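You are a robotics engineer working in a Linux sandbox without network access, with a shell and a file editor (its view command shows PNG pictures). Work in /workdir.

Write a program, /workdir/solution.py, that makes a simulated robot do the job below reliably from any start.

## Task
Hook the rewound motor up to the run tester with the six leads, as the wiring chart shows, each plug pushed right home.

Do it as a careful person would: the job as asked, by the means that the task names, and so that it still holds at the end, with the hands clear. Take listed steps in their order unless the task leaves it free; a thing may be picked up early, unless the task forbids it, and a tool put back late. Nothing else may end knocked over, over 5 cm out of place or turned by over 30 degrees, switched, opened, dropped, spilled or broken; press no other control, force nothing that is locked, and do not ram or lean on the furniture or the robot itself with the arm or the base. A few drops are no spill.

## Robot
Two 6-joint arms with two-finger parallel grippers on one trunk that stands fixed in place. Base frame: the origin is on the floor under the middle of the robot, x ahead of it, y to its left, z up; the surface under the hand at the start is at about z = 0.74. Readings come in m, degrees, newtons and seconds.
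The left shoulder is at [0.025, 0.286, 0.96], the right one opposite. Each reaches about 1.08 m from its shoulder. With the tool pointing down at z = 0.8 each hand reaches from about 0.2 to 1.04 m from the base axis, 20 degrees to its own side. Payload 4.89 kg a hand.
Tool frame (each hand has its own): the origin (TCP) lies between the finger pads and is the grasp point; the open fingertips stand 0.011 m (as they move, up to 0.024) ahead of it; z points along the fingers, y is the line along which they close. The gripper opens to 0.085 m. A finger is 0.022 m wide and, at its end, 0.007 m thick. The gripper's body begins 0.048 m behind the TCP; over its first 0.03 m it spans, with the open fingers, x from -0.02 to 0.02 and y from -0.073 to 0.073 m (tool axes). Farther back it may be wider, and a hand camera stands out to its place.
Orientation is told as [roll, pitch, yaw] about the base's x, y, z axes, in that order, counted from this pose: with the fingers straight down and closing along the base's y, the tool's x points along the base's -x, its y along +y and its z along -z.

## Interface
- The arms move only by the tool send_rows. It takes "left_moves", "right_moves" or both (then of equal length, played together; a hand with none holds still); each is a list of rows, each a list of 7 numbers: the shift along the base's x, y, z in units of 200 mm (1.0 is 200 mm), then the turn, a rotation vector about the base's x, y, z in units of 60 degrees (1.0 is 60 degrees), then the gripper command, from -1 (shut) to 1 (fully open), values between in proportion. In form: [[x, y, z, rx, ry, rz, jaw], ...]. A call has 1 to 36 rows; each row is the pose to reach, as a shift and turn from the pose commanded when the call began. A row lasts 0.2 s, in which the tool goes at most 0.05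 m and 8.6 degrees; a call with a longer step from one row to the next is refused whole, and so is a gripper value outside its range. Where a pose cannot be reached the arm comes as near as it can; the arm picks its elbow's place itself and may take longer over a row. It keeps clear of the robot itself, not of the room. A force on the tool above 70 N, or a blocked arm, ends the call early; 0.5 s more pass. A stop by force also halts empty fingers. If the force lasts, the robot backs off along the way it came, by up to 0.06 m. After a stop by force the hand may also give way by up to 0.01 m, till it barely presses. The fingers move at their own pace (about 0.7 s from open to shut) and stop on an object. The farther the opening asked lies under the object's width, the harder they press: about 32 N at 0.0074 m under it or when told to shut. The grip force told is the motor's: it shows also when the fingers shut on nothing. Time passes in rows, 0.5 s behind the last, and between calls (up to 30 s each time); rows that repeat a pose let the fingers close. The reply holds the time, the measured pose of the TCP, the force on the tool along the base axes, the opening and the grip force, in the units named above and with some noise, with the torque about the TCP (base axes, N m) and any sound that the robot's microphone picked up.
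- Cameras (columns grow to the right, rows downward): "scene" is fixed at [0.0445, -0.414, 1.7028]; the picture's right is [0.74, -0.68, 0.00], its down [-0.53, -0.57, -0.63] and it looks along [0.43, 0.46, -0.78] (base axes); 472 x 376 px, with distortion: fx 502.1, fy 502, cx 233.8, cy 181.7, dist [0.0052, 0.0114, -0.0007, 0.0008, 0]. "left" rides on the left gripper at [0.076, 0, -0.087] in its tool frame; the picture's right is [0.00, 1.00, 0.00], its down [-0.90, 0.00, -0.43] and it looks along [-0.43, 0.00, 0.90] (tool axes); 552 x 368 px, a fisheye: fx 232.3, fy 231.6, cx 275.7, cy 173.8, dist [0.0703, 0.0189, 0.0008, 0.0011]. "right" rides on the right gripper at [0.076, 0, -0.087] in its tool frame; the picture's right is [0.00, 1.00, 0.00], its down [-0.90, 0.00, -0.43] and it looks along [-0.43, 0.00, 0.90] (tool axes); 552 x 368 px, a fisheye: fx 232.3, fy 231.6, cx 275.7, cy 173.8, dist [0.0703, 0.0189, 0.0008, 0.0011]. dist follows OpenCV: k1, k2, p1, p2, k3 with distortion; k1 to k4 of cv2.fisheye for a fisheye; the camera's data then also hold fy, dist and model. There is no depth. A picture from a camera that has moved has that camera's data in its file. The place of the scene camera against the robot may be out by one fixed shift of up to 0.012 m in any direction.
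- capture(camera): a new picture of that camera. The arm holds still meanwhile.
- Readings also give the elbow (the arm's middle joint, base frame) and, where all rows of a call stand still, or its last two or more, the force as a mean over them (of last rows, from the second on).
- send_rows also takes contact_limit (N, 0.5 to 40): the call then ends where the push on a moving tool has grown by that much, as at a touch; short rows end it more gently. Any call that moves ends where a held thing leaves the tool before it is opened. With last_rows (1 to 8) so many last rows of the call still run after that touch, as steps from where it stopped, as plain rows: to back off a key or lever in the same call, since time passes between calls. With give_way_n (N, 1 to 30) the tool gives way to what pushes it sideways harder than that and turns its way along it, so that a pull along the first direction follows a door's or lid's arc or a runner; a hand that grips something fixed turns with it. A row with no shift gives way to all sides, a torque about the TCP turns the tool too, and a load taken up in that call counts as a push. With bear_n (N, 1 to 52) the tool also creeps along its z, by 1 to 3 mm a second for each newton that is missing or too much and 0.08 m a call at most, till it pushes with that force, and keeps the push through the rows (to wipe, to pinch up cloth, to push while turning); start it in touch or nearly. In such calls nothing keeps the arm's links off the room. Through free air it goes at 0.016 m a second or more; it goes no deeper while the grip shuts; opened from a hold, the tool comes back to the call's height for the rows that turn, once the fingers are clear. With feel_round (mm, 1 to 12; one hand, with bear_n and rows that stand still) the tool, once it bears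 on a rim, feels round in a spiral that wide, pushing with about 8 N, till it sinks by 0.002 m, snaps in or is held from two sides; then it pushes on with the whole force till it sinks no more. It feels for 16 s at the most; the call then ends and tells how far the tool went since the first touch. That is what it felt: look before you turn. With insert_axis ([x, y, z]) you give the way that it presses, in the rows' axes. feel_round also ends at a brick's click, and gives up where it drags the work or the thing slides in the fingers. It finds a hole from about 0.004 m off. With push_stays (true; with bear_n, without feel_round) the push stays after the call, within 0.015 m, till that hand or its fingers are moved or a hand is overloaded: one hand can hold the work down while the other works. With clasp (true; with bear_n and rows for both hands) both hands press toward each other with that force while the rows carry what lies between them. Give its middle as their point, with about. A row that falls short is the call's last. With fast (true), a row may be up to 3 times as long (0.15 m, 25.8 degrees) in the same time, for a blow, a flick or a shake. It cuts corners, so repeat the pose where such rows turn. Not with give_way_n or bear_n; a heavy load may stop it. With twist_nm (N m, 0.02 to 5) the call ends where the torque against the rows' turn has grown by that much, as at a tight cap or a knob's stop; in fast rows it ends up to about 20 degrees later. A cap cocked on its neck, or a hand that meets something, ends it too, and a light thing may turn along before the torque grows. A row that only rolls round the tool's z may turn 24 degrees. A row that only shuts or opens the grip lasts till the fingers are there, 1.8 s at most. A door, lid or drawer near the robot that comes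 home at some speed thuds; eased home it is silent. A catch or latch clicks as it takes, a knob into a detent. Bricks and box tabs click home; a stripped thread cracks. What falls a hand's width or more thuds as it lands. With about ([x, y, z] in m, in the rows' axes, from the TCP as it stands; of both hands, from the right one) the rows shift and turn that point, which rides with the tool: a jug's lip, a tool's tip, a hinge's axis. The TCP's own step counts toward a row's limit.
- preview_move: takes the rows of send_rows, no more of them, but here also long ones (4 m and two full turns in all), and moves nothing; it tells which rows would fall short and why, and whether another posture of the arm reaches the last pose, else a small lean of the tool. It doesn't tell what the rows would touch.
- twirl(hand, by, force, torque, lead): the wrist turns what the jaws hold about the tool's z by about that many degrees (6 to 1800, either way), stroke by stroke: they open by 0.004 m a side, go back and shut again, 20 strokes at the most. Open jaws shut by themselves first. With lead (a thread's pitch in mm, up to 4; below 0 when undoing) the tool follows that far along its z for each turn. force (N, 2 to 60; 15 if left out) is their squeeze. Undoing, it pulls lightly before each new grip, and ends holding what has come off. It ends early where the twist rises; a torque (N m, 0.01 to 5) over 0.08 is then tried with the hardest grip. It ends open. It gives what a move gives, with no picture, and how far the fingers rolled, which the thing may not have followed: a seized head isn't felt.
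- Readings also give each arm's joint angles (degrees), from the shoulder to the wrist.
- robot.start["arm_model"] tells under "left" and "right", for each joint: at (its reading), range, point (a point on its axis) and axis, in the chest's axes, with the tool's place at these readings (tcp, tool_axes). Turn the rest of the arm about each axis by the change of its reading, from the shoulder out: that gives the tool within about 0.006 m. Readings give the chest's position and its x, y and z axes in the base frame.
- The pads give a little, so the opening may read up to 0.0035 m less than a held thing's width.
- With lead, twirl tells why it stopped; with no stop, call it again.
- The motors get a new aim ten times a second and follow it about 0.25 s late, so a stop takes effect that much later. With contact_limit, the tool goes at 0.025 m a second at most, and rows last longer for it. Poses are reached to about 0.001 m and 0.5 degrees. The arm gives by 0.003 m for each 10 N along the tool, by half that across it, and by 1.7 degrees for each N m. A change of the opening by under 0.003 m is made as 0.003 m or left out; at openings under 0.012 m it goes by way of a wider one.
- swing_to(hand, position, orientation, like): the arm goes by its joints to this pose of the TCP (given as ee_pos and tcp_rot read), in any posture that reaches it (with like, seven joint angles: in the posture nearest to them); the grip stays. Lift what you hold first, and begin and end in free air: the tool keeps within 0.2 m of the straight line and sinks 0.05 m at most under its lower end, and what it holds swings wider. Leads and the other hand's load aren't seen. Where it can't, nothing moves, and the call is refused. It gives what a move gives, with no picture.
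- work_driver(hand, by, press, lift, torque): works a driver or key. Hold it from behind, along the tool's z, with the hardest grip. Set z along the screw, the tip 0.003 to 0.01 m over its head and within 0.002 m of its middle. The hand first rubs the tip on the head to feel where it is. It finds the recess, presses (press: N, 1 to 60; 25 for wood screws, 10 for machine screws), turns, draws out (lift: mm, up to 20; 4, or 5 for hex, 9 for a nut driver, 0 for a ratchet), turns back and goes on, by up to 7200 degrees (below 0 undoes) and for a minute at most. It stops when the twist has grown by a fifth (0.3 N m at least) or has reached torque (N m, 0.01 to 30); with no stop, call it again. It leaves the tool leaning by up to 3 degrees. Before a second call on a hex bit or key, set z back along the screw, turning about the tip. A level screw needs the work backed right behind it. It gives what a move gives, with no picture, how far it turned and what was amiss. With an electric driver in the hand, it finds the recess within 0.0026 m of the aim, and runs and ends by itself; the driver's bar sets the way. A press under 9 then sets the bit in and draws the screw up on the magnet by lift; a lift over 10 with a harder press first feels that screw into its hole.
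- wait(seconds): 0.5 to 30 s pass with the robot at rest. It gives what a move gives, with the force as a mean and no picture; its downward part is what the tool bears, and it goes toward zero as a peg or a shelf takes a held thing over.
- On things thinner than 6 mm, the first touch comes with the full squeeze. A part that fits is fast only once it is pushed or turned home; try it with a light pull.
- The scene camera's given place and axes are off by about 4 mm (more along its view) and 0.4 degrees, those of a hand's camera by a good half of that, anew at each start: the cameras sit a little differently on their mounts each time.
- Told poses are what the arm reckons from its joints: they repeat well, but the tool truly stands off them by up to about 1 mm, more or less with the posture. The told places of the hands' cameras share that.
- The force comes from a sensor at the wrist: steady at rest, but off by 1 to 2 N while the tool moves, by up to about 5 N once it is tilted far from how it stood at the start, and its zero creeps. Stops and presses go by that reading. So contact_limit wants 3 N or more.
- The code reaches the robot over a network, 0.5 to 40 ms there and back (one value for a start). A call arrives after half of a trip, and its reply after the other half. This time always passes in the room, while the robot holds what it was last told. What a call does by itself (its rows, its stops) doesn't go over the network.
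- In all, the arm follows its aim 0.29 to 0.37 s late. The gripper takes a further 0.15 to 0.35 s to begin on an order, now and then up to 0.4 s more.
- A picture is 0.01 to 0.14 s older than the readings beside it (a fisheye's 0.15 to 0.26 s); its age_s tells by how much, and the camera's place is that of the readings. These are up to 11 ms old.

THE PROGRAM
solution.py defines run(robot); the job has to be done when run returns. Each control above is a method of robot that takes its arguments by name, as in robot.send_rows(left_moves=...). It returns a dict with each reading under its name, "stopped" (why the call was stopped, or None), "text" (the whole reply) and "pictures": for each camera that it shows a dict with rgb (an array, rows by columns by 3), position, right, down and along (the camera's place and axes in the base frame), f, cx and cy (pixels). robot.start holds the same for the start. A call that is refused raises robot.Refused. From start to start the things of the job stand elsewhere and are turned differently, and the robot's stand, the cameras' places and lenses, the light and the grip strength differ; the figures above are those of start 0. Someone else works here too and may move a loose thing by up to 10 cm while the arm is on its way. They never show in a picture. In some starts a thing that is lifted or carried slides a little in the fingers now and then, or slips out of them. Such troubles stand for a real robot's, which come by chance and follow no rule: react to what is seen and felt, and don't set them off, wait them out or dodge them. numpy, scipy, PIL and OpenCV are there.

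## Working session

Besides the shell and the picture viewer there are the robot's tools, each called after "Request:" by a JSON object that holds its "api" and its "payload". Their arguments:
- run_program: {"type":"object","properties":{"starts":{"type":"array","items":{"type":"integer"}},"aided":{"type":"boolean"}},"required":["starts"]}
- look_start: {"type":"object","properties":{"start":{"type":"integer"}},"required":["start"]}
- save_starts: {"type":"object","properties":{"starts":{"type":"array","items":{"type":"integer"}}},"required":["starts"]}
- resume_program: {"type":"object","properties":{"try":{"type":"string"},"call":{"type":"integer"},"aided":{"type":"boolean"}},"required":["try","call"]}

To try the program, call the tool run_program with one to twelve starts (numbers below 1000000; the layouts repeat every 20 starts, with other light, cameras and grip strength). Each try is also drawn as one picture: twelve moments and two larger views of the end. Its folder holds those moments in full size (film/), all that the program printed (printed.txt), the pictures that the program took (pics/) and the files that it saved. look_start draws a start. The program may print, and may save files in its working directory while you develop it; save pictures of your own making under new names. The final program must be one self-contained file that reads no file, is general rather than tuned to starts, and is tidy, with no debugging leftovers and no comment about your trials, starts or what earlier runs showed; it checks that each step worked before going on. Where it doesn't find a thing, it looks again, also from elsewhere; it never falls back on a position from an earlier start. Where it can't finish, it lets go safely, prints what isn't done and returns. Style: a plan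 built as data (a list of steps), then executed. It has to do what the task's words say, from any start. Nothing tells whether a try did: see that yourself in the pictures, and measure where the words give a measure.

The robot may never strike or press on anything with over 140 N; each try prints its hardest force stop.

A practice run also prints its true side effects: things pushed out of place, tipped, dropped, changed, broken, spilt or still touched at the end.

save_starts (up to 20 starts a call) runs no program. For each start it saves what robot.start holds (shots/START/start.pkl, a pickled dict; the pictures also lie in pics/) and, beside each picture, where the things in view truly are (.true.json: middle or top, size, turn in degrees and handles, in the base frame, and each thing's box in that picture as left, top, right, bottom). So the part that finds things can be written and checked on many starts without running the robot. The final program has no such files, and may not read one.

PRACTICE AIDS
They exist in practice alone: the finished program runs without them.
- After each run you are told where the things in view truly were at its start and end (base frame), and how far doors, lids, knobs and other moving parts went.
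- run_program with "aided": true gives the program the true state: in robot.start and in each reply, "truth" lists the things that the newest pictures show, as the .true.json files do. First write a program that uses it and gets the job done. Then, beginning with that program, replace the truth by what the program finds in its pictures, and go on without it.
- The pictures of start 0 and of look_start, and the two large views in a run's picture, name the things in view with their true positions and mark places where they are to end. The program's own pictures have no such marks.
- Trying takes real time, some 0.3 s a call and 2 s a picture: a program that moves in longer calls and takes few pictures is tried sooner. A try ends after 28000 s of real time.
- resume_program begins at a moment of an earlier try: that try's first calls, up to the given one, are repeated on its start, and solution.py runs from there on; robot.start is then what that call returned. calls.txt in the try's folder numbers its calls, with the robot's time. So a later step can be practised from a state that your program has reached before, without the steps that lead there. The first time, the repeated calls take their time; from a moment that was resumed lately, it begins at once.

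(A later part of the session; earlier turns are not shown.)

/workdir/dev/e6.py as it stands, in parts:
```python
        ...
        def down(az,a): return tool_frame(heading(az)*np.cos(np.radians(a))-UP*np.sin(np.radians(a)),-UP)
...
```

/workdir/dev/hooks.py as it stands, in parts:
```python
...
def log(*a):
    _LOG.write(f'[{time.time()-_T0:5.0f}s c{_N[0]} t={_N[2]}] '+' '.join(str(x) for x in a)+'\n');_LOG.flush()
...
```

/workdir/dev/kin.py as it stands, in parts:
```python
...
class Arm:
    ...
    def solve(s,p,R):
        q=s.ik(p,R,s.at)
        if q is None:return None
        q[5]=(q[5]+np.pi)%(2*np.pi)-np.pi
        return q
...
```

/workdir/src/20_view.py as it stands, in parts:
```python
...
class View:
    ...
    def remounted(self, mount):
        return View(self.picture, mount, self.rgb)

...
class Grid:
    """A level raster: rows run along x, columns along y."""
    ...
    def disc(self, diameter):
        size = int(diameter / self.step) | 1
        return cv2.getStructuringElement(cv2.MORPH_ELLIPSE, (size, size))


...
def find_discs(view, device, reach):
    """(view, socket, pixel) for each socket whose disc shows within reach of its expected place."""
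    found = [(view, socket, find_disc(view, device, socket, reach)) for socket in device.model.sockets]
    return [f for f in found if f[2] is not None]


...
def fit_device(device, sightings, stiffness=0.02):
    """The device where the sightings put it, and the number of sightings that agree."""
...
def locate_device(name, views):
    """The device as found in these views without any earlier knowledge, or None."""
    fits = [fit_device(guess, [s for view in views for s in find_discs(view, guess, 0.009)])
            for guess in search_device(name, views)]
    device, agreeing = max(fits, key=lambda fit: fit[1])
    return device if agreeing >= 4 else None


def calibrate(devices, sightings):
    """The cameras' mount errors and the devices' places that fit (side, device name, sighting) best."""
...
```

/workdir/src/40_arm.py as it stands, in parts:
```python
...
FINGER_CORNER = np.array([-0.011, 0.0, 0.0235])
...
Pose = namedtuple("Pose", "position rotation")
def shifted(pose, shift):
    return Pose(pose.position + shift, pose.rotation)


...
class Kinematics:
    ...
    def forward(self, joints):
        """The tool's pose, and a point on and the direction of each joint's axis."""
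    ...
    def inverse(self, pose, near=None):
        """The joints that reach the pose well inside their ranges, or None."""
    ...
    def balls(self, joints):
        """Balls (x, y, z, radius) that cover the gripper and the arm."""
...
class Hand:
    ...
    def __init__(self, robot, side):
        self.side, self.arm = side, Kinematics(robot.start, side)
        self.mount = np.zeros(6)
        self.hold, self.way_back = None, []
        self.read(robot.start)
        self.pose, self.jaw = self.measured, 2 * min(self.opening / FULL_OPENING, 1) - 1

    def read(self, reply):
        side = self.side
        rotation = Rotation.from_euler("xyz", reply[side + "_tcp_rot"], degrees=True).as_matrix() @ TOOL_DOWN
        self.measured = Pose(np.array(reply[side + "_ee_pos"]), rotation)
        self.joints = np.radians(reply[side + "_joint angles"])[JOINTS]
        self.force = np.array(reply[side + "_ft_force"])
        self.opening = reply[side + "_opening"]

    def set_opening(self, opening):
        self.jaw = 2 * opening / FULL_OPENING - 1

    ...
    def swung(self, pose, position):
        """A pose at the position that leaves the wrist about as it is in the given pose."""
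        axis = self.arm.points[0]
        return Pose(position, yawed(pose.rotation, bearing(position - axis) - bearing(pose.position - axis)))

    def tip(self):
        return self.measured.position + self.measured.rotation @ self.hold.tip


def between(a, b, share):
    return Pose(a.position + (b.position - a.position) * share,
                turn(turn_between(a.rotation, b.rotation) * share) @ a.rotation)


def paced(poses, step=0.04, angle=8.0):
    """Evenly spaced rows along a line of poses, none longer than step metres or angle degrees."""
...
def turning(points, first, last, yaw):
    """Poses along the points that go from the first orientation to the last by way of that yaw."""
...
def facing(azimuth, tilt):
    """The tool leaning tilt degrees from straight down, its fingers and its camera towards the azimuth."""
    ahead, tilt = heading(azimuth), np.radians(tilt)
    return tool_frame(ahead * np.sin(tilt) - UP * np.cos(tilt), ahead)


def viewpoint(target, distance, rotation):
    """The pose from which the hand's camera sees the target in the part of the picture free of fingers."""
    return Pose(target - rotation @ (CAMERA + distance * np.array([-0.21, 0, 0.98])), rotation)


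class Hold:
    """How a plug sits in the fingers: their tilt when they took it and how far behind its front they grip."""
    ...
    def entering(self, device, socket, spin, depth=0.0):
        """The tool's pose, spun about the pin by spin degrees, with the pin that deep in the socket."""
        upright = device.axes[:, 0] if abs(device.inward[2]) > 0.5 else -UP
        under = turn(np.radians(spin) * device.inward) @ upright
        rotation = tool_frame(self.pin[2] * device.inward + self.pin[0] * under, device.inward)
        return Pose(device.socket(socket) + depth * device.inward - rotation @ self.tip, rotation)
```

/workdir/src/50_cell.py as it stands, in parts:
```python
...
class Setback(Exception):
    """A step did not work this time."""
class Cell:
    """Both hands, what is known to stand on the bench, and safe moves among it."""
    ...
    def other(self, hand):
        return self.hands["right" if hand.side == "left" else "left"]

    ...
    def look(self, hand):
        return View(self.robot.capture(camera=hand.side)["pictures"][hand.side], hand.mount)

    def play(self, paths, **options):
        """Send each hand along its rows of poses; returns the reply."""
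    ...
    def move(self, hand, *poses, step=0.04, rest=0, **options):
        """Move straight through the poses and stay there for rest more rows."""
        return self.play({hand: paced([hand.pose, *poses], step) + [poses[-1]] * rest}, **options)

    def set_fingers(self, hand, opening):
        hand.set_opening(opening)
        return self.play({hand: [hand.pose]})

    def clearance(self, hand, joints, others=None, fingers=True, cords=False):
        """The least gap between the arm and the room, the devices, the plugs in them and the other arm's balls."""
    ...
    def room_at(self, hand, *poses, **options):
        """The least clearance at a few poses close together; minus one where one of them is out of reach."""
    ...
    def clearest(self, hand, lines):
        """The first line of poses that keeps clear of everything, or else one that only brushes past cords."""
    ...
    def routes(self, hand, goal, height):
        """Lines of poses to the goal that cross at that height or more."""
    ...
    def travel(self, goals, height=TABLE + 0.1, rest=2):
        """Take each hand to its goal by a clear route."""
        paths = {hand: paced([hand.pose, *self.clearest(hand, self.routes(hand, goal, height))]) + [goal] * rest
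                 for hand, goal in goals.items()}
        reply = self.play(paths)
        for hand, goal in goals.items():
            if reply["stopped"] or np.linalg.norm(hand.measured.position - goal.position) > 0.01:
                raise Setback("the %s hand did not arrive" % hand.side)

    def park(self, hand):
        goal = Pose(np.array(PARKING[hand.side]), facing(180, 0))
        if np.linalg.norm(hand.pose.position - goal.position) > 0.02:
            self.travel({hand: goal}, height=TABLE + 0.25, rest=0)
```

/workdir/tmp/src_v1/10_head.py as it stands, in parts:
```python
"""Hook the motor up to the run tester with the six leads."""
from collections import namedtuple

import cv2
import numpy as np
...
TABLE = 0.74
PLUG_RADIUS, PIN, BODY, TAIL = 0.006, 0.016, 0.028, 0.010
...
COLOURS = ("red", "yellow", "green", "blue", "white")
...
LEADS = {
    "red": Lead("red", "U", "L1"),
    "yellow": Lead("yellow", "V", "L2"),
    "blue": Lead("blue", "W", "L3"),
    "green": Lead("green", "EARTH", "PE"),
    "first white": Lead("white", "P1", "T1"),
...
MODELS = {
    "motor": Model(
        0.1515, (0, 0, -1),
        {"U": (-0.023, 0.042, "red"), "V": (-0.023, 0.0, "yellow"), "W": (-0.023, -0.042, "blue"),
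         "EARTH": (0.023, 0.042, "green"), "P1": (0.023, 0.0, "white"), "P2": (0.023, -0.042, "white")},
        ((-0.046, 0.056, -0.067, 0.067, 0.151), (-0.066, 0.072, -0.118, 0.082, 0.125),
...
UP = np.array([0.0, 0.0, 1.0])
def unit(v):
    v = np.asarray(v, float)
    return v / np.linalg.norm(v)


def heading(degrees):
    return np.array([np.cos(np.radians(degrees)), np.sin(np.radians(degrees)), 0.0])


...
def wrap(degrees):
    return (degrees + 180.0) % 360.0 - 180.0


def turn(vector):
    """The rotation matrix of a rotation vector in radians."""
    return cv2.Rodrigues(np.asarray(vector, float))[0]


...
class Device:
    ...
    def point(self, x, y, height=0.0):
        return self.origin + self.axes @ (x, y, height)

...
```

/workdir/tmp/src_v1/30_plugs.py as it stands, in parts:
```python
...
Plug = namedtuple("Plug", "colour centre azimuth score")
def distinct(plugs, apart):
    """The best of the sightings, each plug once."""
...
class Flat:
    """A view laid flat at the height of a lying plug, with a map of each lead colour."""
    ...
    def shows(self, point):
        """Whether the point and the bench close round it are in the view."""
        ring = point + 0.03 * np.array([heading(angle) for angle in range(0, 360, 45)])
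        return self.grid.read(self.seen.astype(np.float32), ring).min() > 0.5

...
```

```bash
cd /workdir; cat > src/55_bench.py <<'E'


# ---------------------------------------------------------------- keeping track of what lies on the bench

NARROW = 0.021
GROUND = Grid((0.1, 1.0), (-0.8, 0.8), TABLE + PLUG_RADIUS, 0.005)
# Where to look for a lost plug, from the point midway between the devices.
SWEEP = ((-0.13, -0.44), (-0.15, -0.24), (-0.15, -0.04), (-0.15, 0.16), (0.05, -0.42), (-0.15, 0.36), (0.04, 0.4),
         (0.02, 0.0))


class Bench(Cell):
    """Looking: where the devices stand and where the leads lie."""

    def __init__(self, robot):
        super().__init__(robot)
        self.loose = {lead: [] for lead in LEADS}
        self.last_seen = {}
        self.lying = {colour: np.zeros(GROUND.shape, bool) for colour in COLOURS}

    def survey(self):
        """Find both devices, measure how the hands' cameras sit, and note where the leads lie."""
        for hand in self.hands.values():
            hand.set_opening(NARROW)
        views = []
        for x, y in ((0.46, 0.21), (0.62, 0.27), (0.78, 0.21), (0.40, 0.4), (0.62, 0.16)):
            self.travel({hand: Pose(np.array([x, y * side, 1.04]), facing(180, 0))
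                         for hand, side in zip(self.hands.values(), (1, -1))})
            views += [(hand.side, self.look(hand)) for hand in self.hands.values()]
            found = {name: locate_device(name, [view for _, view in views]) for name in MODELS if len(views) > 2}
            if found and all(found.values()):
                break
        else:
            raise Setback("the motor or the tester is not to be seen")
        self.devices, overviews = found, list(views)
        for hand in self.hands.values():
            views += [(hand.side, view) for view in self.circle_devices(hand)]
        mounts, self.devices = calibrate(self.devices, [
            (side, name, sighting) for side, view in views for name, device in self.devices.items()
            for sighting in find_discs(view, device, 0.009)])
        for side, mount in mounts.items():
            self.hands[side].mount = mount
        log("mounts", mounts, {n: d.pose for n, d in self.devices.items()})
        flats = [Flat(view.remounted(mounts[side]), view.position, 0.36, self.devices.values())
                 for side, view in overviews]
        for flat in reversed(flats):
            self.note_cords(flat)
        self.sort_plugs(flats)
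        log("loose", {k: [(p.centre[:2], round(p.azimuth), round(p.score, 2)) for p in v] for k, v in self.loose.items()})

    def circle_devices(self, hand):
        """Close views of both devices from several sides."""
        motor, tester = self.devices["motor"], self.devices["tester"]
        panel, face = motor.point(0, 0, motor.model.height), tester.point(-0.06, 0, tester.model.height)
        side = 1 if hand.side == "left" else -1
        stations = [(face, 0.17, tester.pose[2], 40), (face, 0.2, tester.pose[2] + 60 * side, 25),
                    (panel, 0.17, 30 * side, 12), (panel, 0.17, 100 * side, 12), (panel, 0.18, 180, 5)]
        self.park(self.other(hand))
        for target, distance, azimuth, tilt in stations:
            pose = viewpoint(target, distance, facing(azimuth, tilt))
            if self.room_at(hand, pose) > 0.02:
                self.travel({hand: pose})
                yield self.look(hand)

    def on_bench(self, plug):
        x, y, _ = plug.centre - self.middle()
        return -0.32 < x < 0.17 and abs(y) < 0.66

    def sort_plugs(self, flats):
        """Give each lead the plugs of its colour that lie together; of like leads, the right one comes first."""
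        for colour in COLOURS:
            plugs = distinct([plug for flat in flats for plug in flat.plugs(colour) if self.on_bench(plug)], 0.011)
            leads, groups = [lead for lead in LEADS if LEADS[lead].colour == colour], []
            while plugs and len(groups) < len(leads):
                near = [np.linalg.norm(plug.centre - plugs[0].centre) < 0.15 for plug in plugs]
                groups.append([plug for plug, close in zip(plugs, near) if close][:2])
                plugs = [plug for plug, close in zip(plugs, near) if not close]
            self.loose.update(zip(leads, sorted(groups, key=lambda group: group[0].centre[1])))

    def note_cords(self, flat):
        points = GROUND.points()
        seen = flat.grid.read(flat.seen.astype(np.float32), points) > 0.9
        for colour, lying in self.lying.items():
            lying[seen] = flat.grid.read(cv2.dilate(flat.maps[colour], flat.grid.disc(0.005)), points)[seen] > 0.5

    def note_plugs(self, lead, flat):
        """Bring the lead's known loose plugs up to date with a view; returns those that it shows."""
        eye, colour = flat.view.position, LEADS[lead].colour
        taken = [self.devices[name].socket(socket) - 0.016 * self.devices[name].inward for name, socket in self.plugged
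                 if MODELS[name].sockets[socket][2] == colour]
        taken += [plug.centre for other in LEADS if other != lead for plug in self.loose[other] if plug.colour == colour]
        shown = [plug for plug in flat.plugs(colour) if self.on_bench(plug) and plug.score > 0.75
                 and all(np.linalg.norm(np.cross(unit(plug.centre - eye), point - eye)) > 0.018 for point in taken)]
        unseen = [plug for plug in self.loose[lead] if not flat.shows(plug.centre)]
        self.loose[lead] = distinct(shown + unseen, 0.011)[:2 - len(self.plugged_ends(lead))]
        log("shown", lead, [(p.centre[:2], round(p.azimuth), round(p.score, 2)) for p in flat.plugs(colour)])
        return [plug for plug in self.loose[lead] if any(plug is other for other in shown)]

    def plugged_ends(self, lead):
        return [name for name in MODELS if (name, getattr(LEADS[lead], name)) in self.plugged]

    def vantage(self, hand, point, azimuth):
        """A pose from which the hand sees the point from straight above, or None."""
        poses = (viewpoint(point, distance, facing(azimuth + change, 12))
                 for change in (0, 30, -30, 60, -60, 100, -100, 140, -140, 180) for distance in (0.23, 0.28, 0.34))
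        return next((pose for pose in poses if self.room_at(hand, pose, cords=True) > 0.02), None)

    def inspect(self, hand, point, azimuth):
        """A flat view of the bench round the point."""
        pose = self.vantage(hand, point, azimuth)
        if pose is None:
            raise Setback("a place on the bench cannot be looked at")
        self.park(self.other(hand))
        self.travel({hand: pose}, height=pose.position[2])
        flat = Flat(self.look(hand), point, 0.16, self.devices.values())
        self.note_cords(flat)
        return flat

    def search(self, lead):
        """Look for the lead's loose plugs where it was last seen, then all over the bench."""
        places = [self.middle() + (x, y, PLUG_RADIUS) for x, y in SWEEP]
        if lead in self.last_seen:
            last = np.r_[self.last_seen[lead][:2], GROUND.z]
            places = [last] + sorted(places, key=lambda place: np.linalg.norm(place - last))
        for azimuth in (0, 90):
            for place in places:
                hands = [hand for hand in reversed(self.hands.values()) if self.vantage(hand, place, azimuth)]
                if hands and self.note_plugs(lead, self.inspect(hands[0], place, azimuth)):
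                    return
        raise Setback("no loose plug of the lead is to be seen")

    def recheck(self, hand, name):
        """Correct a device's place by what the hand sees of its free sockets now."""
        view, device = self.look(hand), self.devices[name]
        sightings = [sighting for sighting in find_discs(view, device, 0.009) if (name, sighting[1]) not in self.plugged]
        fitted, agreeing = fit_device(device, sightings, 0.5)
        log("recheck", name, [s[1] for s in sightings], agreeing, (fitted.pose - device.pose) * (1000, 1000, 1))
        if agreeing:
            self.devices[name] = fitted
E
cat > src/60_job.py <<'E'


# ---------------------------------------------------------------- handling the leads

GRIP_BACK = 0.020       # how far behind its front a plug is taken
STANDOFF = 0.045        # how far before its socket a pin stops for a last look
HANG = 0.58             # the height of the hand from which a lead hangs clear of the bench
SPAN = 0.44             # how far from one plug the other may lie with the cord still slack
SNAG = 8.0              # the pull, in newtons, that tells of a caught cord
GIVE = 0.00042          # metres that arm and pads yield for each newton along the pin
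# For each device, best first: how the fingers lean on the plug, and how the hand is spun about the pin.
TILTS = {"tester": (45, 55, 35), "motor": (55, 45)}
SPINS = {"tester": (10, 20, 0, 30, -10, 40, -20, -30, -40), "motor": (15, 0, 30, -15, -30, -45, -60, -75, -90)}

# A way to hold a plug for its socket, with the last joint's angle there; and a way to take a lying plug so.
Option = namedtuple("Option", "cost hold spin roll")
Grasp = namedtuple("Grasp", "cost plug option skew opening pose")


class Job(Bench):
    """The right hand plugs the leads in; the left one holds the tester and fetches what lies too far off."""

    def __init__(self, robot):
        super().__init__(robot)
        self.worker, self.helper = self.hands["right"], self.hands["left"]
        self.braced = False
        self.failed_grasps = []

    # ------------------------------------------------------------ choosing

    def options(self, name, socket):
        """For each lean of the fingers, the best way for the working hand to enter the socket."""
        hand, device, options = self.worker, self.devices[name], []
        for tilt_rank, tilt in enumerate(TILTS[name]):
            hold, ways = Hold(tilt, GRIP_BACK), []
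            for rank, spin in enumerate(SPINS[name]):
                home, before = (hold.entering(device, socket, spin, depth) for depth in (PIN, -STANDOFF))
                room = self.room_at(hand, home, before, fingers=False)
                if room > 0:
                    cost = 0.5 * tilt_rank + 0.15 * rank + 100 * max(0.012 - room, 0)
                    ways.append(Option(cost, hold, spin, hand.arm.inverse(home)[5]))
            options += sorted(ways, key=lambda way: way.cost)[:1]
        if not options:
            raise Setback("the socket is out of reach")
        return options

    def best_grasp(self, hand, plugs, options, flat=None):
        """The best way for the hand to take one of the plugs, or None."""
        best = None
        for skew, option, plug in product((0, 10, -10, 20, -20, 30, -30, 40, -40), options, plugs):
            cost, opening = option.cost + (skew / 25) ** 2, NARROW + 0.0003 * abs(skew)
            if best and cost >= best.cost:
                continue
            clutter, aside = flat.clutter(plug, option.hold, skew, opening) if flat else (0, 0)
            pose = option.hold.lying(plug, skew, aside)
            room = self.room_at(hand, pose, shifted(pose, 0.06 * UP))
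            if room < 0.003:
                continue
            cost += abs(hand.arm.inverse(pose)[5] - option.roll) / 6 + 120 * max(0.014 - room, 0) + 8 * clutter
            cost += sum(2 for failed in self.failed_grasps if len(paced([failed, pose], 0.006, 7)) == 1)
            if not best or cost < best.cost:
                best = Grasp(cost, plug, option, skew, opening, pose)
        return best

    def landing(self, lead, socket):
        """A free spot on the right of the bench for the lead's second plug, handy for taking it up again."""
        others = np.any([lying for colour, lying in self.lying.items() if colour != LEADS[lead].colour
                         or lead == "first white" and False], axis=0)
        free = cv2.distanceTransform((~others).astype(np.uint8), cv2.DIST_L2, 5) * GROUND.step
        hold, outlet = Hold(TILTS["motor"][0], GRIP_BACK), self.devices["tester"].socket(socket)

        def cost(offset):
            spot = self.middle() + (*offset, PLUG_RADIUS)
            gap = GROUND.read(free, spot + np.outer((-0.01, 0.02), heading(90))).min()
            room = self.room_at(self.worker, hold.lying(Plug(None, spot, -90, 1)))
            return (max(0.05 - gap, 0) + 2 * max(np.linalg.norm(spot - outlet) - SPAN, 0) + max(0.03 - room, 0)
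                    + 0.15 * np.hypot(offset[0] + 0.13, offset[1] + 0.45))

        offset = min(product(np.arange(-0.175, -0.07, 0.015), np.arange(-0.49, -0.39, 0.015)), key=cost)
        log("landing", np.array(offset), round(cost(offset), 3))
        return self.middle() + (*offset, 0)

    def hoists(self, hand, goal, over):
        """Lines of poses that lift a lead until it hangs free, turning it for the goal, and take it to over."""
        start, end = hand.pose, hand.swung(goal, over)
        azimuth = hand.hold.azimuth(start.rotation)
        for pull, dip, straight, extra in product((0, 0.06, 0.12, 0.2), (12, 28), (0.24, 0.14), (0, 360, -360)):
            nose_down = facing(azimuth, dip)
            low, middle = (Pose(start.position + rise * UP, nose_down) for rise in (0.05, straight))
            top = hand.swung(goal, np.r_[(start.position + pull * unit((over - start.position) * (1, 1, 0)))[:2], over[2]])
            yaw = wrap(hand.hold.azimuth(top.rotation) - azimuth) + extra
            if abs(yaw) < 330:
                yield [shifted(start, 0.02 * UP), low,
                       *turning([middle.position, top.position], nose_down, top.rotation, yaw),
                       *(hand.swung(goal, top.position + (over - top.position) * share) for share in (0.25, 0.5, 0.75)),
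                       end]

    def arches(self, hand, lead, goal):
        """Lines of poses that take a plug from the bench round the front of the tester to the goal over the motor."""
        start, hold = hand.pose, hand.hold
        outlet, motor = self.devices["tester"].socket(LEADS[lead].tester), self.devices["motor"]
        azimuth = hold.azimuth(goal.rotation)
        level = facing(azimuth, hold.tilt)
        clockwise = (azimuth - hold.azimuth(start.rotation) - 90) % 360 - 270
        for rise, out, yaw in product((0, 0.03, -0.03), (0, 0.05, -0.05), (clockwise, clockwise + 360, clockwise - 360)):
            lifted = start.position + 0.1 * UP
            front = outlet + (-0.17 - out, -0.03, 0.29 + rise)
            beside = motor.origin + (-0.10 - out, -0.14, 0.32 + rise)
            if abs(yaw) < 330:
                yield [between(start, shifted(start, 0.1 * UP), 0.5), *turning([lifted, front], start.rotation, level, yaw),
                       *turning([front, beside], level, goal.rotation, 0), shifted(goal, (-0.01, -0.06, 0.03)), goal]

    def bracing_pose(self, socket, busy):
        """The helping hand's pose on the tester's top, clear of the working hand at the busy poses."""
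        hand, tester = self.helper, self.devices["tester"]
        others = np.vstack([self.worker.arm.balls(self.worker.arm.inverse(pose)) for pose in busy])
        _, _, _, _, top = tester.model.boxes[0]
        ways = []
        for lean, x, aside, azimuth in product((0, 12, 24, 34), (0.07, 0.095), (0, 0.03, 0.06), (120, 90, 150, 60)):
            spot = tester.point(x, 0.5 * tester.model.sockets[socket][1] + aside, top)
            outward = unit((spot - hand.arm.points[1]) * (1, 1, 0))
            rotation = turn(np.radians(lean) * np.cross(outward, UP)) @ facing(azimuth, 0)
            pose = Pose(spot - rotation[:, 2] * FINGER_CORNER[2], rotation)
            cost = lean / 20 + 15 * aside + 10 * (x - 0.07)
            if not ways or cost < min(way[0] for way in ways):
                room = self.room_at(hand, pose, shifted(pose, 0.06 * UP), others=others, fingers=False, cords=True)
                if room > -0.012:
                    ways.append((cost + 150 * max(0.012 - room, 0), pose))
        if not ways:
            raise Setback("the tester cannot be held")
        log("brace cost", round(min(way[0] for way in ways), 2))
        return min(ways, key=lambda way: way[0])[1]

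    # ------------------------------------------------------------ taking up, carrying and putting down

    def holding(self, hand):
        return 0.0085 < hand.opening < 0.0135

    def lower(self, hand, pose):
        """Lower the fingertips until they touch; returns how far above the pose that was."""
        self.move(hand, shifted(pose, 0.016 * UP), step=0.02, rest=1)
        self.move(hand, shifted(pose, -0.006 * UP), step=0.003, contact_limit=4)
        return hand.measured.position[2] - pose.position[2]

    def rise(self, hand):
        self.move(hand, shifted(hand.pose, 0.06 * UP), step=0.02, rest=1)
        hand.pose = hand.measured

    def pick(self, hand, lead, options):
        """Take a loose plug of the lead where a close look shows it; returns the grasp."""
        grasp = self.best_grasp(hand, self.loose[lead], options)
        for _ in range(3):
            if not grasp:
                raise Setback("no plug of the lead can be taken")
            expected = self.last_seen[lead] = grasp.plug.centre
            flat = self.inspect(hand, expected, grasp.plug.azimuth + grasp.skew)
            grasp = self.best_grasp(hand, self.note_plugs(lead, flat), options, flat)
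            if grasp and np.linalg.norm(grasp.plug.centre - expected) < 0.06:
                break
        else:
            raise Setback("the plug is not where it was")
        log("grasp", hand.side, round(grasp.cost, 2), grasp.plug.centre[:2], round(grasp.plug.azimuth), "tilt", grasp.option.hold.tilt,
            "spin", grasp.option.spin, "skew", grasp.skew, flat.clutter(grasp.plug, grasp.option.hold, grasp.skew, grasp.opening))
        hand.set_opening(grasp.opening)
        self.travel({hand: shifted(grasp.pose, 0.06 * UP)}, rest=1)
        height = self.lower(hand, grasp.pose)
        log("touch", round(height * 1000, 1))
        if height < 0.004:
            self.move(hand, shifted(hand.pose, 0.0008 * UP))
            self.set_fingers(hand, 0)
        if not self.holding(hand):
            self.failed_grasps.append(grasp.pose)
            self.set_fingers(hand, NARROW)
            self.rise(hand)
            raise Setback("the fingers did not get the plug")
        hand.hold, hand.lead, hand.way_back, hand.idle = grasp.option.hold, lead, [hand.pose], hand.force
        self.loose[lead] = [plug for plug in self.loose[lead] if plug is not grasp.plug]
        self.look(hand)
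        return grasp

    def carry(self, hand, line, stretch=3, step=0.033, rest=0):
        """Follow the line with a plug, a stretch of rows at a time, as long as it stays held and its cord is free."""
        rows = paced([hand.pose, *line], step) + [line[-1]] * rest
        for first in range(0, len(rows), stretch):
            reply = self.play({hand: rows[first:first + stretch]})
            if not self.holding(hand) or "left the tool" in reply["text"]:
                raise Setback("the plug slipped out of the fingers")
            if reply["stopped"] or np.linalg.norm(hand.force - hand.idle) > SNAG:
                raise Setback("the cord is caught")
            hand.way_back += rows[first:first + stretch]

    def put_down(self, hand, pose):
        """Lay the held plug on the bench at the pose and let go of it."""
        self.lower(hand, pose)
        self.move(hand, shifted(hand.pose, 0.001 * UP))
        azimuth = hand.hold.azimuth(hand.pose.rotation)
        centre = hand.tip() - (PIN + BODY / 2) * heading(azimuth)
        self.loose[hand.lead].insert(0, Plug(LEADS[hand.lead].colour, np.r_[centre[:2], GROUND.z], azimuth, 0.76))
        self.let_go(hand)
        self.rise(hand)

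    def let_go(self, hand):
        self.last_seen[hand.lead] = hand.tip()
        self.set_fingers(hand, NARROW)
        hand.hold = None

    def pass_over(self, lead):
        """Have the helping hand draw a plug of the lead to where the working hand can take it."""
        hand, hold = self.helper, Hold(45, GRIP_BACK)
        goal = hold.lying(Plug(None, self.middle() + (-0.2, 0.04, 0), -90, 1))
        joints = hand.arm.inverse(goal)
        if joints is None:
            raise Setback("the lead cannot be brought within reach")
        self.pick(hand, lead, [Option(0, hold, 0, joints[5])])
        self.loose[lead] = []
        self.carry(hand, self.clearest(hand, self.routes(hand, shifted(goal, 0.05 * UP), TABLE + 0.1)))
        self.put_down(hand, goal)

    def lay_out(self, lead, socket, goal):
        """Hang the lead from the held plug, lay its other end down on the right, and come before the tester."""
        hand, spot = self.worker, self.landing(lead, socket)
        way = unit((goal.position - spot) * (1, 1, 0))
        over = spot - 0.04 * way + HANG * UP
        line = self.clearest(hand, self.hoists(hand, goal, over))
        self.loose[lead] = []
        self.carry(hand, line[:-4])
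        self.carry(hand, line[-4:], stretch=36, step=0.025, rest=6)
        self.robot.capture(camera="scene")
        self.carry(hand, [hand.swung(goal, over - 0.06 * UP), hand.swung(goal, over + 0.06 * way - 0.09 * UP),
                          self.approach(goal)], stretch=36, step=0.03, rest=1)
        self.loose[lead] = [Plug(LEADS[lead].colour, spot + PLUG_RADIUS * UP, -90, 0.76)]

    def approach(self, goal):
        """The pose a little before, above and to the right of a goal at the tester."""
        return shifted(goal, self.devices["tester"].axes @ (-0.07, -0.04, 0.07))

    # ------------------------------------------------------------ plugging in

    def brace(self, socket, busy):
        """Hold the tester down with the helping hand."""
        hand, pose = self.helper, self.bracing_pose(socket, busy)
        hand.set_opening(0)
        self.travel({hand: shifted(pose, 0.06 * UP)}, height=TABLE + 0.3, rest=1)
        self.braced = True
        height = self.lower(hand, pose)
        log("brace touch", round(height * 1000, 1))
        if not -0.005 < height < 0.012:
            raise Setback("the tester's top is not where it should be")
        self.play({hand: [hand.pose] * 4}, bear_n=40, push_stays=True, insert_axis=(-UP).tolist())

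    def unbrace(self):
        if self.braced:
            self.braced = False
            self.rise(self.helper)
            self.helper.set_opening(NARROW)

    def depth(self, name, socket):
        device = self.devices[name]
        return (self.worker.tip() - device.socket(socket)) @ device.inward

    def press(self, name, socket, force):
        """Push the pin on, a little at a time, until the plug snaps home or the push reaches that force."""
        hand, inward = self.worker, self.devices[name].inward
        for _ in range(16):
            missing = force - (hand.idle - hand.force) @ inward
            log("   tip", ((hand.tip() - self.devices[name].socket(socket)) @ self.devices[name].axes * 1000).round(1), round(force - missing, 1))
            if self.snapped or missing < 1.5 or self.depth(name, socket) > PIN + 0.004 + 0.0002 * force:
                break
            self.play({hand: [shifted(hand.pose, min(0.0035, GIVE * missing + 0.0004) * inward)]})
        self.play({hand: [hand.measured]})

    def regrip(self, back):
        """Let go of a plug that sticks in its socket and take it again that far behind its front."""
        hand = self.worker
        self.set_fingers(hand, 0.018)
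        self.move(hand, shifted(hand.pose, (hand.hold.back - back) * hand.pose.rotation @ hand.hold.pin), step=0.01)
        hand.hold = Hold(hand.hold.tilt, back)
        self.set_fingers(hand, 0)

    def insert(self, name, socket, spin):
        """Feel for the hole, start the pin in it, then push the plug home from behind its body."""
        hand, device = self.worker, self.devices[name]
        self.snapped = False
        self.move(hand, hand.hold.entering(device, socket, spin, -0.005), step=0.012, rest=2)
        hand.idle = hand.force
        self.look(hand)
        reply = self.play({hand: [hand.pose] * 2}, bear_n=10, feel_round=5, insert_axis=device.inward.tolist())
        if not self.snapped and "sank" not in reply["text"] and self.depth(name, socket) < 0.004:
            return False
        self.press(name, socket, 15)
        if not self.snapped and self.depth(name, socket) > 0.005:
            self.regrip(BODY + 0.0107 / np.tan(np.radians(hand.hold.tilt)))
            for _ in range(2):
                if not 0.0042 < hand.opening < 0.0085:
                    self.regrip(hand.hold.back + (0.004 if hand.opening > 0.0085 else -0.004))
            self.press(name, socket, 48)
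            if not self.snapped:
                self.regrip(GRIP_BACK + 0.002)
        return self.snapped

    def plug_in(self, lead, name):
        """Take a loose plug of the lead and push it home in its socket on the named device."""
        hand, socket = self.worker, getattr(LEADS[lead], name)
        if (name, socket) in self.plugged:
            return
        if name == "motor" and not self.plugged_ends(lead):
            raise Setback("its other end is not in the tester")
        options = self.options(name, socket)
        if not self.loose[lead]:
            self.search(lead)
        if not self.best_grasp(hand, self.loose[lead], options):
            self.pass_over(lead)
        spin = self.pick(hand, lead, options).option.spin

        def before():
            return hand.hold.entering(self.devices[name], socket, spin, -STANDOFF)

        if name == "motor":
            self.carry(hand, self.clearest(hand, self.arches(hand, lead, before())), rest=2)
        else:
            if self.plugged_ends(lead):
                self.carry(hand, self.clearest(hand, self.routes(hand, self.approach(before()), TABLE + 0.1)), rest=1)
            else:
                self.lay_out(lead, socket, before())
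            rest = hand.hold.lying(Plug(None, hand.tip() - 0.08 * self.devices[name].inward, self.devices[name].pose[2], 1))
            hand.way_back = [rest, shifted(rest, 0.05 * UP), hand.pose]
            self.recheck(hand, name)
            self.carry(hand, [before()], stretch=36, step=0.025)
            self.brace(socket, [before(), hand.hold.entering(self.devices[name], socket, spin, PIN)])
        for _ in range(2):
            hand.pose = hand.measured
            self.recheck(hand, name)
            if self.insert(name, socket, spin):
                break
            self.look(hand)
            self.move(hand, shifted(hand.pose, -0.03 * self.devices[name].inward), step=0.006)
            self.move(hand, before(), rest=2)
            if not self.holding(hand):
                raise Setback("the plug slipped out of the fingers")
        else:
            raise Setback("the plug did not go home")
        self.plugged.add((name, socket))
        self.let_go(hand)
        self.move(hand, shifted(hand.pose, -0.07 * hand.pose.rotation[:, 2]), step=0.02, rest=1)
        hand.pose = hand.measured
        self.look(hand)
        self.unbrace()

    def recover(self):
        """Take the helping hand off the tester, and take any held plug back and put it down."""
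        self.unbrace()
        for hand in self.hands.values():
            if hand.hold and self.holding(hand):
                self.move(hand, *hand.way_back[:0:-1], shifted(hand.way_back[0], 0.016 * UP), step=0.03)
            if hand.hold and self.holding(hand):
                self.put_down(hand, hand.way_back[0])
            elif hand.hold:
                self.let_go(hand)
                self.rise(hand)

    def withdraw(self):
        for hand in self.hands.values():
            self.park(hand)
E
cat > src/70_plan.py <<'E'


# ---------------------------------------------------------------- the plan

# Each step is a method of the job, its arguments, and how often it is tried. The tester's sockets are filled from
# left to right, so that no cord on its way to the motor crosses a socket that is still free.
Step = namedtuple("Step", "action arguments tries")
PLAN = [
    Step("survey", (), 2),
    *(Step("plug_in", (lead, device), 5) for lead in LEADS for device in ("tester", "motor")),
    Step("withdraw", (), 2),
]


def perform(job, step):
    """Try a step until it works; returns None, or else what went wrong last."""
    trouble = None
    for _ in range(step.tries):
        try:
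            log("=====", step.action, *step.arguments)
            getattr(job, step.action)(*step.arguments)
            return None
        except (Setback, job.robot.Refused) as setback:
            trouble = setback
            log("SETBACK", step.arguments, setback)
            job.robot.capture(camera="scene")
            job.recover()
    return trouble


def execute(job, plan):
    for step in plan:
        trouble = perform(job, step)
        if trouble:
            print("Not done: %s %s: %s" % (step.action, " to ".join(step.arguments), trouble))
        if trouble and not job.devices:
            return


def run(robot):
    execute(Job(robot), PLAN)
E
python - <<'E'
p='/workdir/src/10_head.py';s=open(p).read()
s=s.replace("from collections import namedtuple\n","from collections import namedtuple\nfrom itertools import product\n");open(p,'w').write(s)
p='/workdir/src/40_arm.py';s=open(p).read()
s=s.replace("""        self.hold, self.way_back = None, []
        self.read(robot.start)
""","""        self.hold, self.lead, self.way_back = None, None, []
        self.read(robot.start)
        self.idle = self.force
""");open(p,'w').write(s)
p='/workdir/src/60_job.py';s=open(p).read()
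s=s.replace("""        others = np.any([lying for colour, lying in self.lying.items() if colour != LEADS[lead].colour
                         or lead == "first white" and False], axis=0)
""","""        waiting = {LEADS[other].colour for other in LEADS if other != lead and not self.plugged_ends(other)}
        others = np.zeros(GROUND.shape, bool)
        for colour in waiting - {LEADS[lead].colour}:
            others |= self.lying[colour]
""");open(p,'w').write(s)
p='/workdir/src/50_cell.py';s=open(p).read()
s=s.replace("""                raise Setback("the %s hand did not arrive" % hand.side)
""","""                raise Setback("the %s hand did not arrive" % hand.side)
            if rest:
                hand.pose = hand.measured
""");open(p,'w').write(s)
E
```

```text
(no output)
```

```bash
cd /workdir; cat >> tmp/sim_diag.py <<'E'
def raw_inverse(arm,pose,near):
    lim=arm.limits;arm.limits=np.array([[-99,99]]*6,float)
    joints=np.array(near)
    for _ in range(60):
        now,points,axes=arm.forward(joints)
        error=np.r_[pose.position-now.position,0.3*cv2.Rodrigues(pose.rotation@now.rotation.T)[0][:,0]]
        if np.linalg.norm(error)<2e-4:break
        J=np.vstack([np.cross(axes,now.position-points).T,0.3*axes.T]);c=np.linalg.solve(J.T@J+1e-4*np.eye(6),J.T@error);joints+=c*min(1,.5/np.abs(c).max())
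    arm.limits=lim
    return np.degrees(joints).round().astype(int),round(float(np.linalg.norm(error)),3)
_cl=Cell.clearest
def _clearest(s,hand,lines):
    lines=list(lines)
    try:return _cl(s,hand,lines)
    except Setback:
        o=s.other(hand);ob=o.arm.balls(o.joints);msgs=[]
        for line in lines:
            q=hand.joints;worst=(9,)
            for i,p in enumerate(line):
                q2=hand.arm.inverse(p,q)
                if q2 is None:msgs.append((i,f'IK {i}/{len(line)} {(p.position-s.middle()).round(2)} {raw_inverse(hand.arm,p,q)}'));break
                q=q2;g=s.clearance(hand,q,ob,cords=True);worst=min(worst,(round(g,3),i,round(s.clearance(hand,q,cords=True),3),round(s.clearance(hand,q),3)))
            else:msgs.append((99+worst[0],f'gap(all,i,noarm,nocord) {[float(w) for w in worst]} of {len(line)}'))
        OUT.append(f'   from {np.degrees(hand.joints).round()} {len(lines)} lines: '+' | '.join(m[1] for m in sorted(msgs,key=lambda m:-m[0])[:1]))
        raise
Cell.clearest=_clearest
E
sed -i 's|^AZ=float|exec(open("/workdir/tmp/sim_diag.py").read())\nAZ=float|' tmp/sim.py
(N=4 python tmp/sim.py 0 1 2 4 > tmp/o1.txt 2>&1 &  N=4 python tmp/sim.py 3 10 11 > tmp/o2.txt 2>&1; wait); cat tmp/o1.txt tmp/o2.txt
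```

```text
0 sim 438 s, cpu 14 s 
      from [-11.  36. 104.  95.  97.  -7.] 32 lines: IK 18/19 [-0.13 -0.48  0.58] (array([ -31,  -45,  111,  111,   83, -173]), 0.0) 
   SETBACK ('blue', 'tester') there is no clear way for the right hand in ['plug_in', 'lay_out', '_clearest', 'clearest'] 
      from [ 54.  42.  98. 117. 130. -56.] 32 lines: IK 17/19 [-0.13 -0.37  0.58] (array([ -15,  -44,  111,  112,   79, -177]), 0.0) 
   SETBACK ('green', 'tester') there is no clear way for the right hand in ['plug_in', 'lay_out', '_clearest', 'clearest']
1 sim 457 s, cpu 12 s 
      from [-45. -36.  88.  53.  90. -45.] 11 lines: IK 13/16 [ 0.04 -0.08  0.3 ] (array([ 29,  56,  21,  77,  90, -31]), 0.0) 
   SETBACK ('red', 'tester') there is no clear way for the left hand in ['plug_in', 'brace', 'travel', '_clearest', 'clearest'] 
      from [-45. -36.  88.  53.  90. -45.] 11 lines: IK 13/16 [ 0.07 -0.1   0.3 ] (array([ 29,  58,  19,  77,  90, -31]), 0.015) 
   SETBACK ('yellow', 'tester') there is no clear way for the left hand in ['plug_in', 'brace', 'travel', '_clearest', 'clearest']
2 sim 214 s, cpu 9 s 
      from [  4.  36. 129. 172.  45.  99.] 32 lines: IK 17/19 [-0.13 -0.37  0.58] (array([ -23,  -31,  107,  122,   83, -173]), 0.0) 
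   SETBACK ('red', 'tester') there is no clear way for the right hand in ['plug_in', 'lay_out', '_clearest', 'clearest'] 
      from [ 46.  52.  73.  88. 118. -32.] 32 lines: IK 16/19 [-0.15 -0.2   0.58] (array([  -9,  -31,  108,  121,   67, -175]), 0.0) 
   SETBACK ('yellow', 'tester') there is no clear way for the right hand in ['plug_in', 'lay_out', '_clearest', 'clearest']
4 sim 628 s, cpu 9 s 
      from [ 48.  60.  59.  89. 126. -46.] 32 lines: gap(all,i,noarm,nocord) [-0.012, 1.0, -0.012, 0.024] of 19 
   SETBACK ('green', 'tester') there is no clear way for the right hand in ['plug_in', 'lay_out', '_clearest', 'clearest']
3 sim 570 s, cpu 7 s 
      from [-45. -36.  89.  53.  90. -45.] 11 lines: IK 13/16 [ 0.05 -0.13  0.3 ] (array([ 31,  56,  21,  77,  90, -89]), 0.0) 
   SETBACK ('blue', 'tester') there is no clear way for the left hand in ['plug_in', 'brace', 'travel', '_clearest', 'clearest'] 
      from [-45. -36.  89.  53.  90. -45.] 11 lines: IK 13/16 [ 0.05 -0.14  0.3 ] (array([33, 62, 11, 72, 90,  3]), 0.0) 
   SETBACK ('green', 'tester') there is no clear way for the left hand in ['plug_in', 'brace', 'travel', '_clearest', 'clearest']
10 sim 500 s, cpu 9 s 
      from [-45. -36.  89.  53.  90. -45.] 11 lines: IK 13/16 [ 0.06 -0.08  0.3 ] (array([ 23,  63,   9,  73,  90, -37]), 0.015) 
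   SETBACK ('red', 'tester') there is no clear way for the left hand in ['plug_in', 'brace', 'travel', '_clearest', 'clearest'] 
      from [-45. -36.  89.  53.  90. -45.] 11 lines: IK 13/16 [ 0.06 -0.07  0.3 ] (array([23, 69, -3, 65, 90, -7]), 0.012) 
   SETBACK ('yellow', 'tester') there is no clear way for the left hand in ['plug_in', 'brace', 'travel', '_clearest', 'clearest']
11 sim 628 s, cpu 6 s 
      from [ 52.  56.  44.  90.  96. -31.] 11 lines: IK 13/16 [-0.23  0.14  0.1 ] (array([ 53,  70,  22,  61, 107, -25]), 0.0) 
   SETBACK ('yellow', 'tester') there is no clear way for the right hand in ['plug_in', 'pick', 'travel', '_clearest', 'clearest']
```

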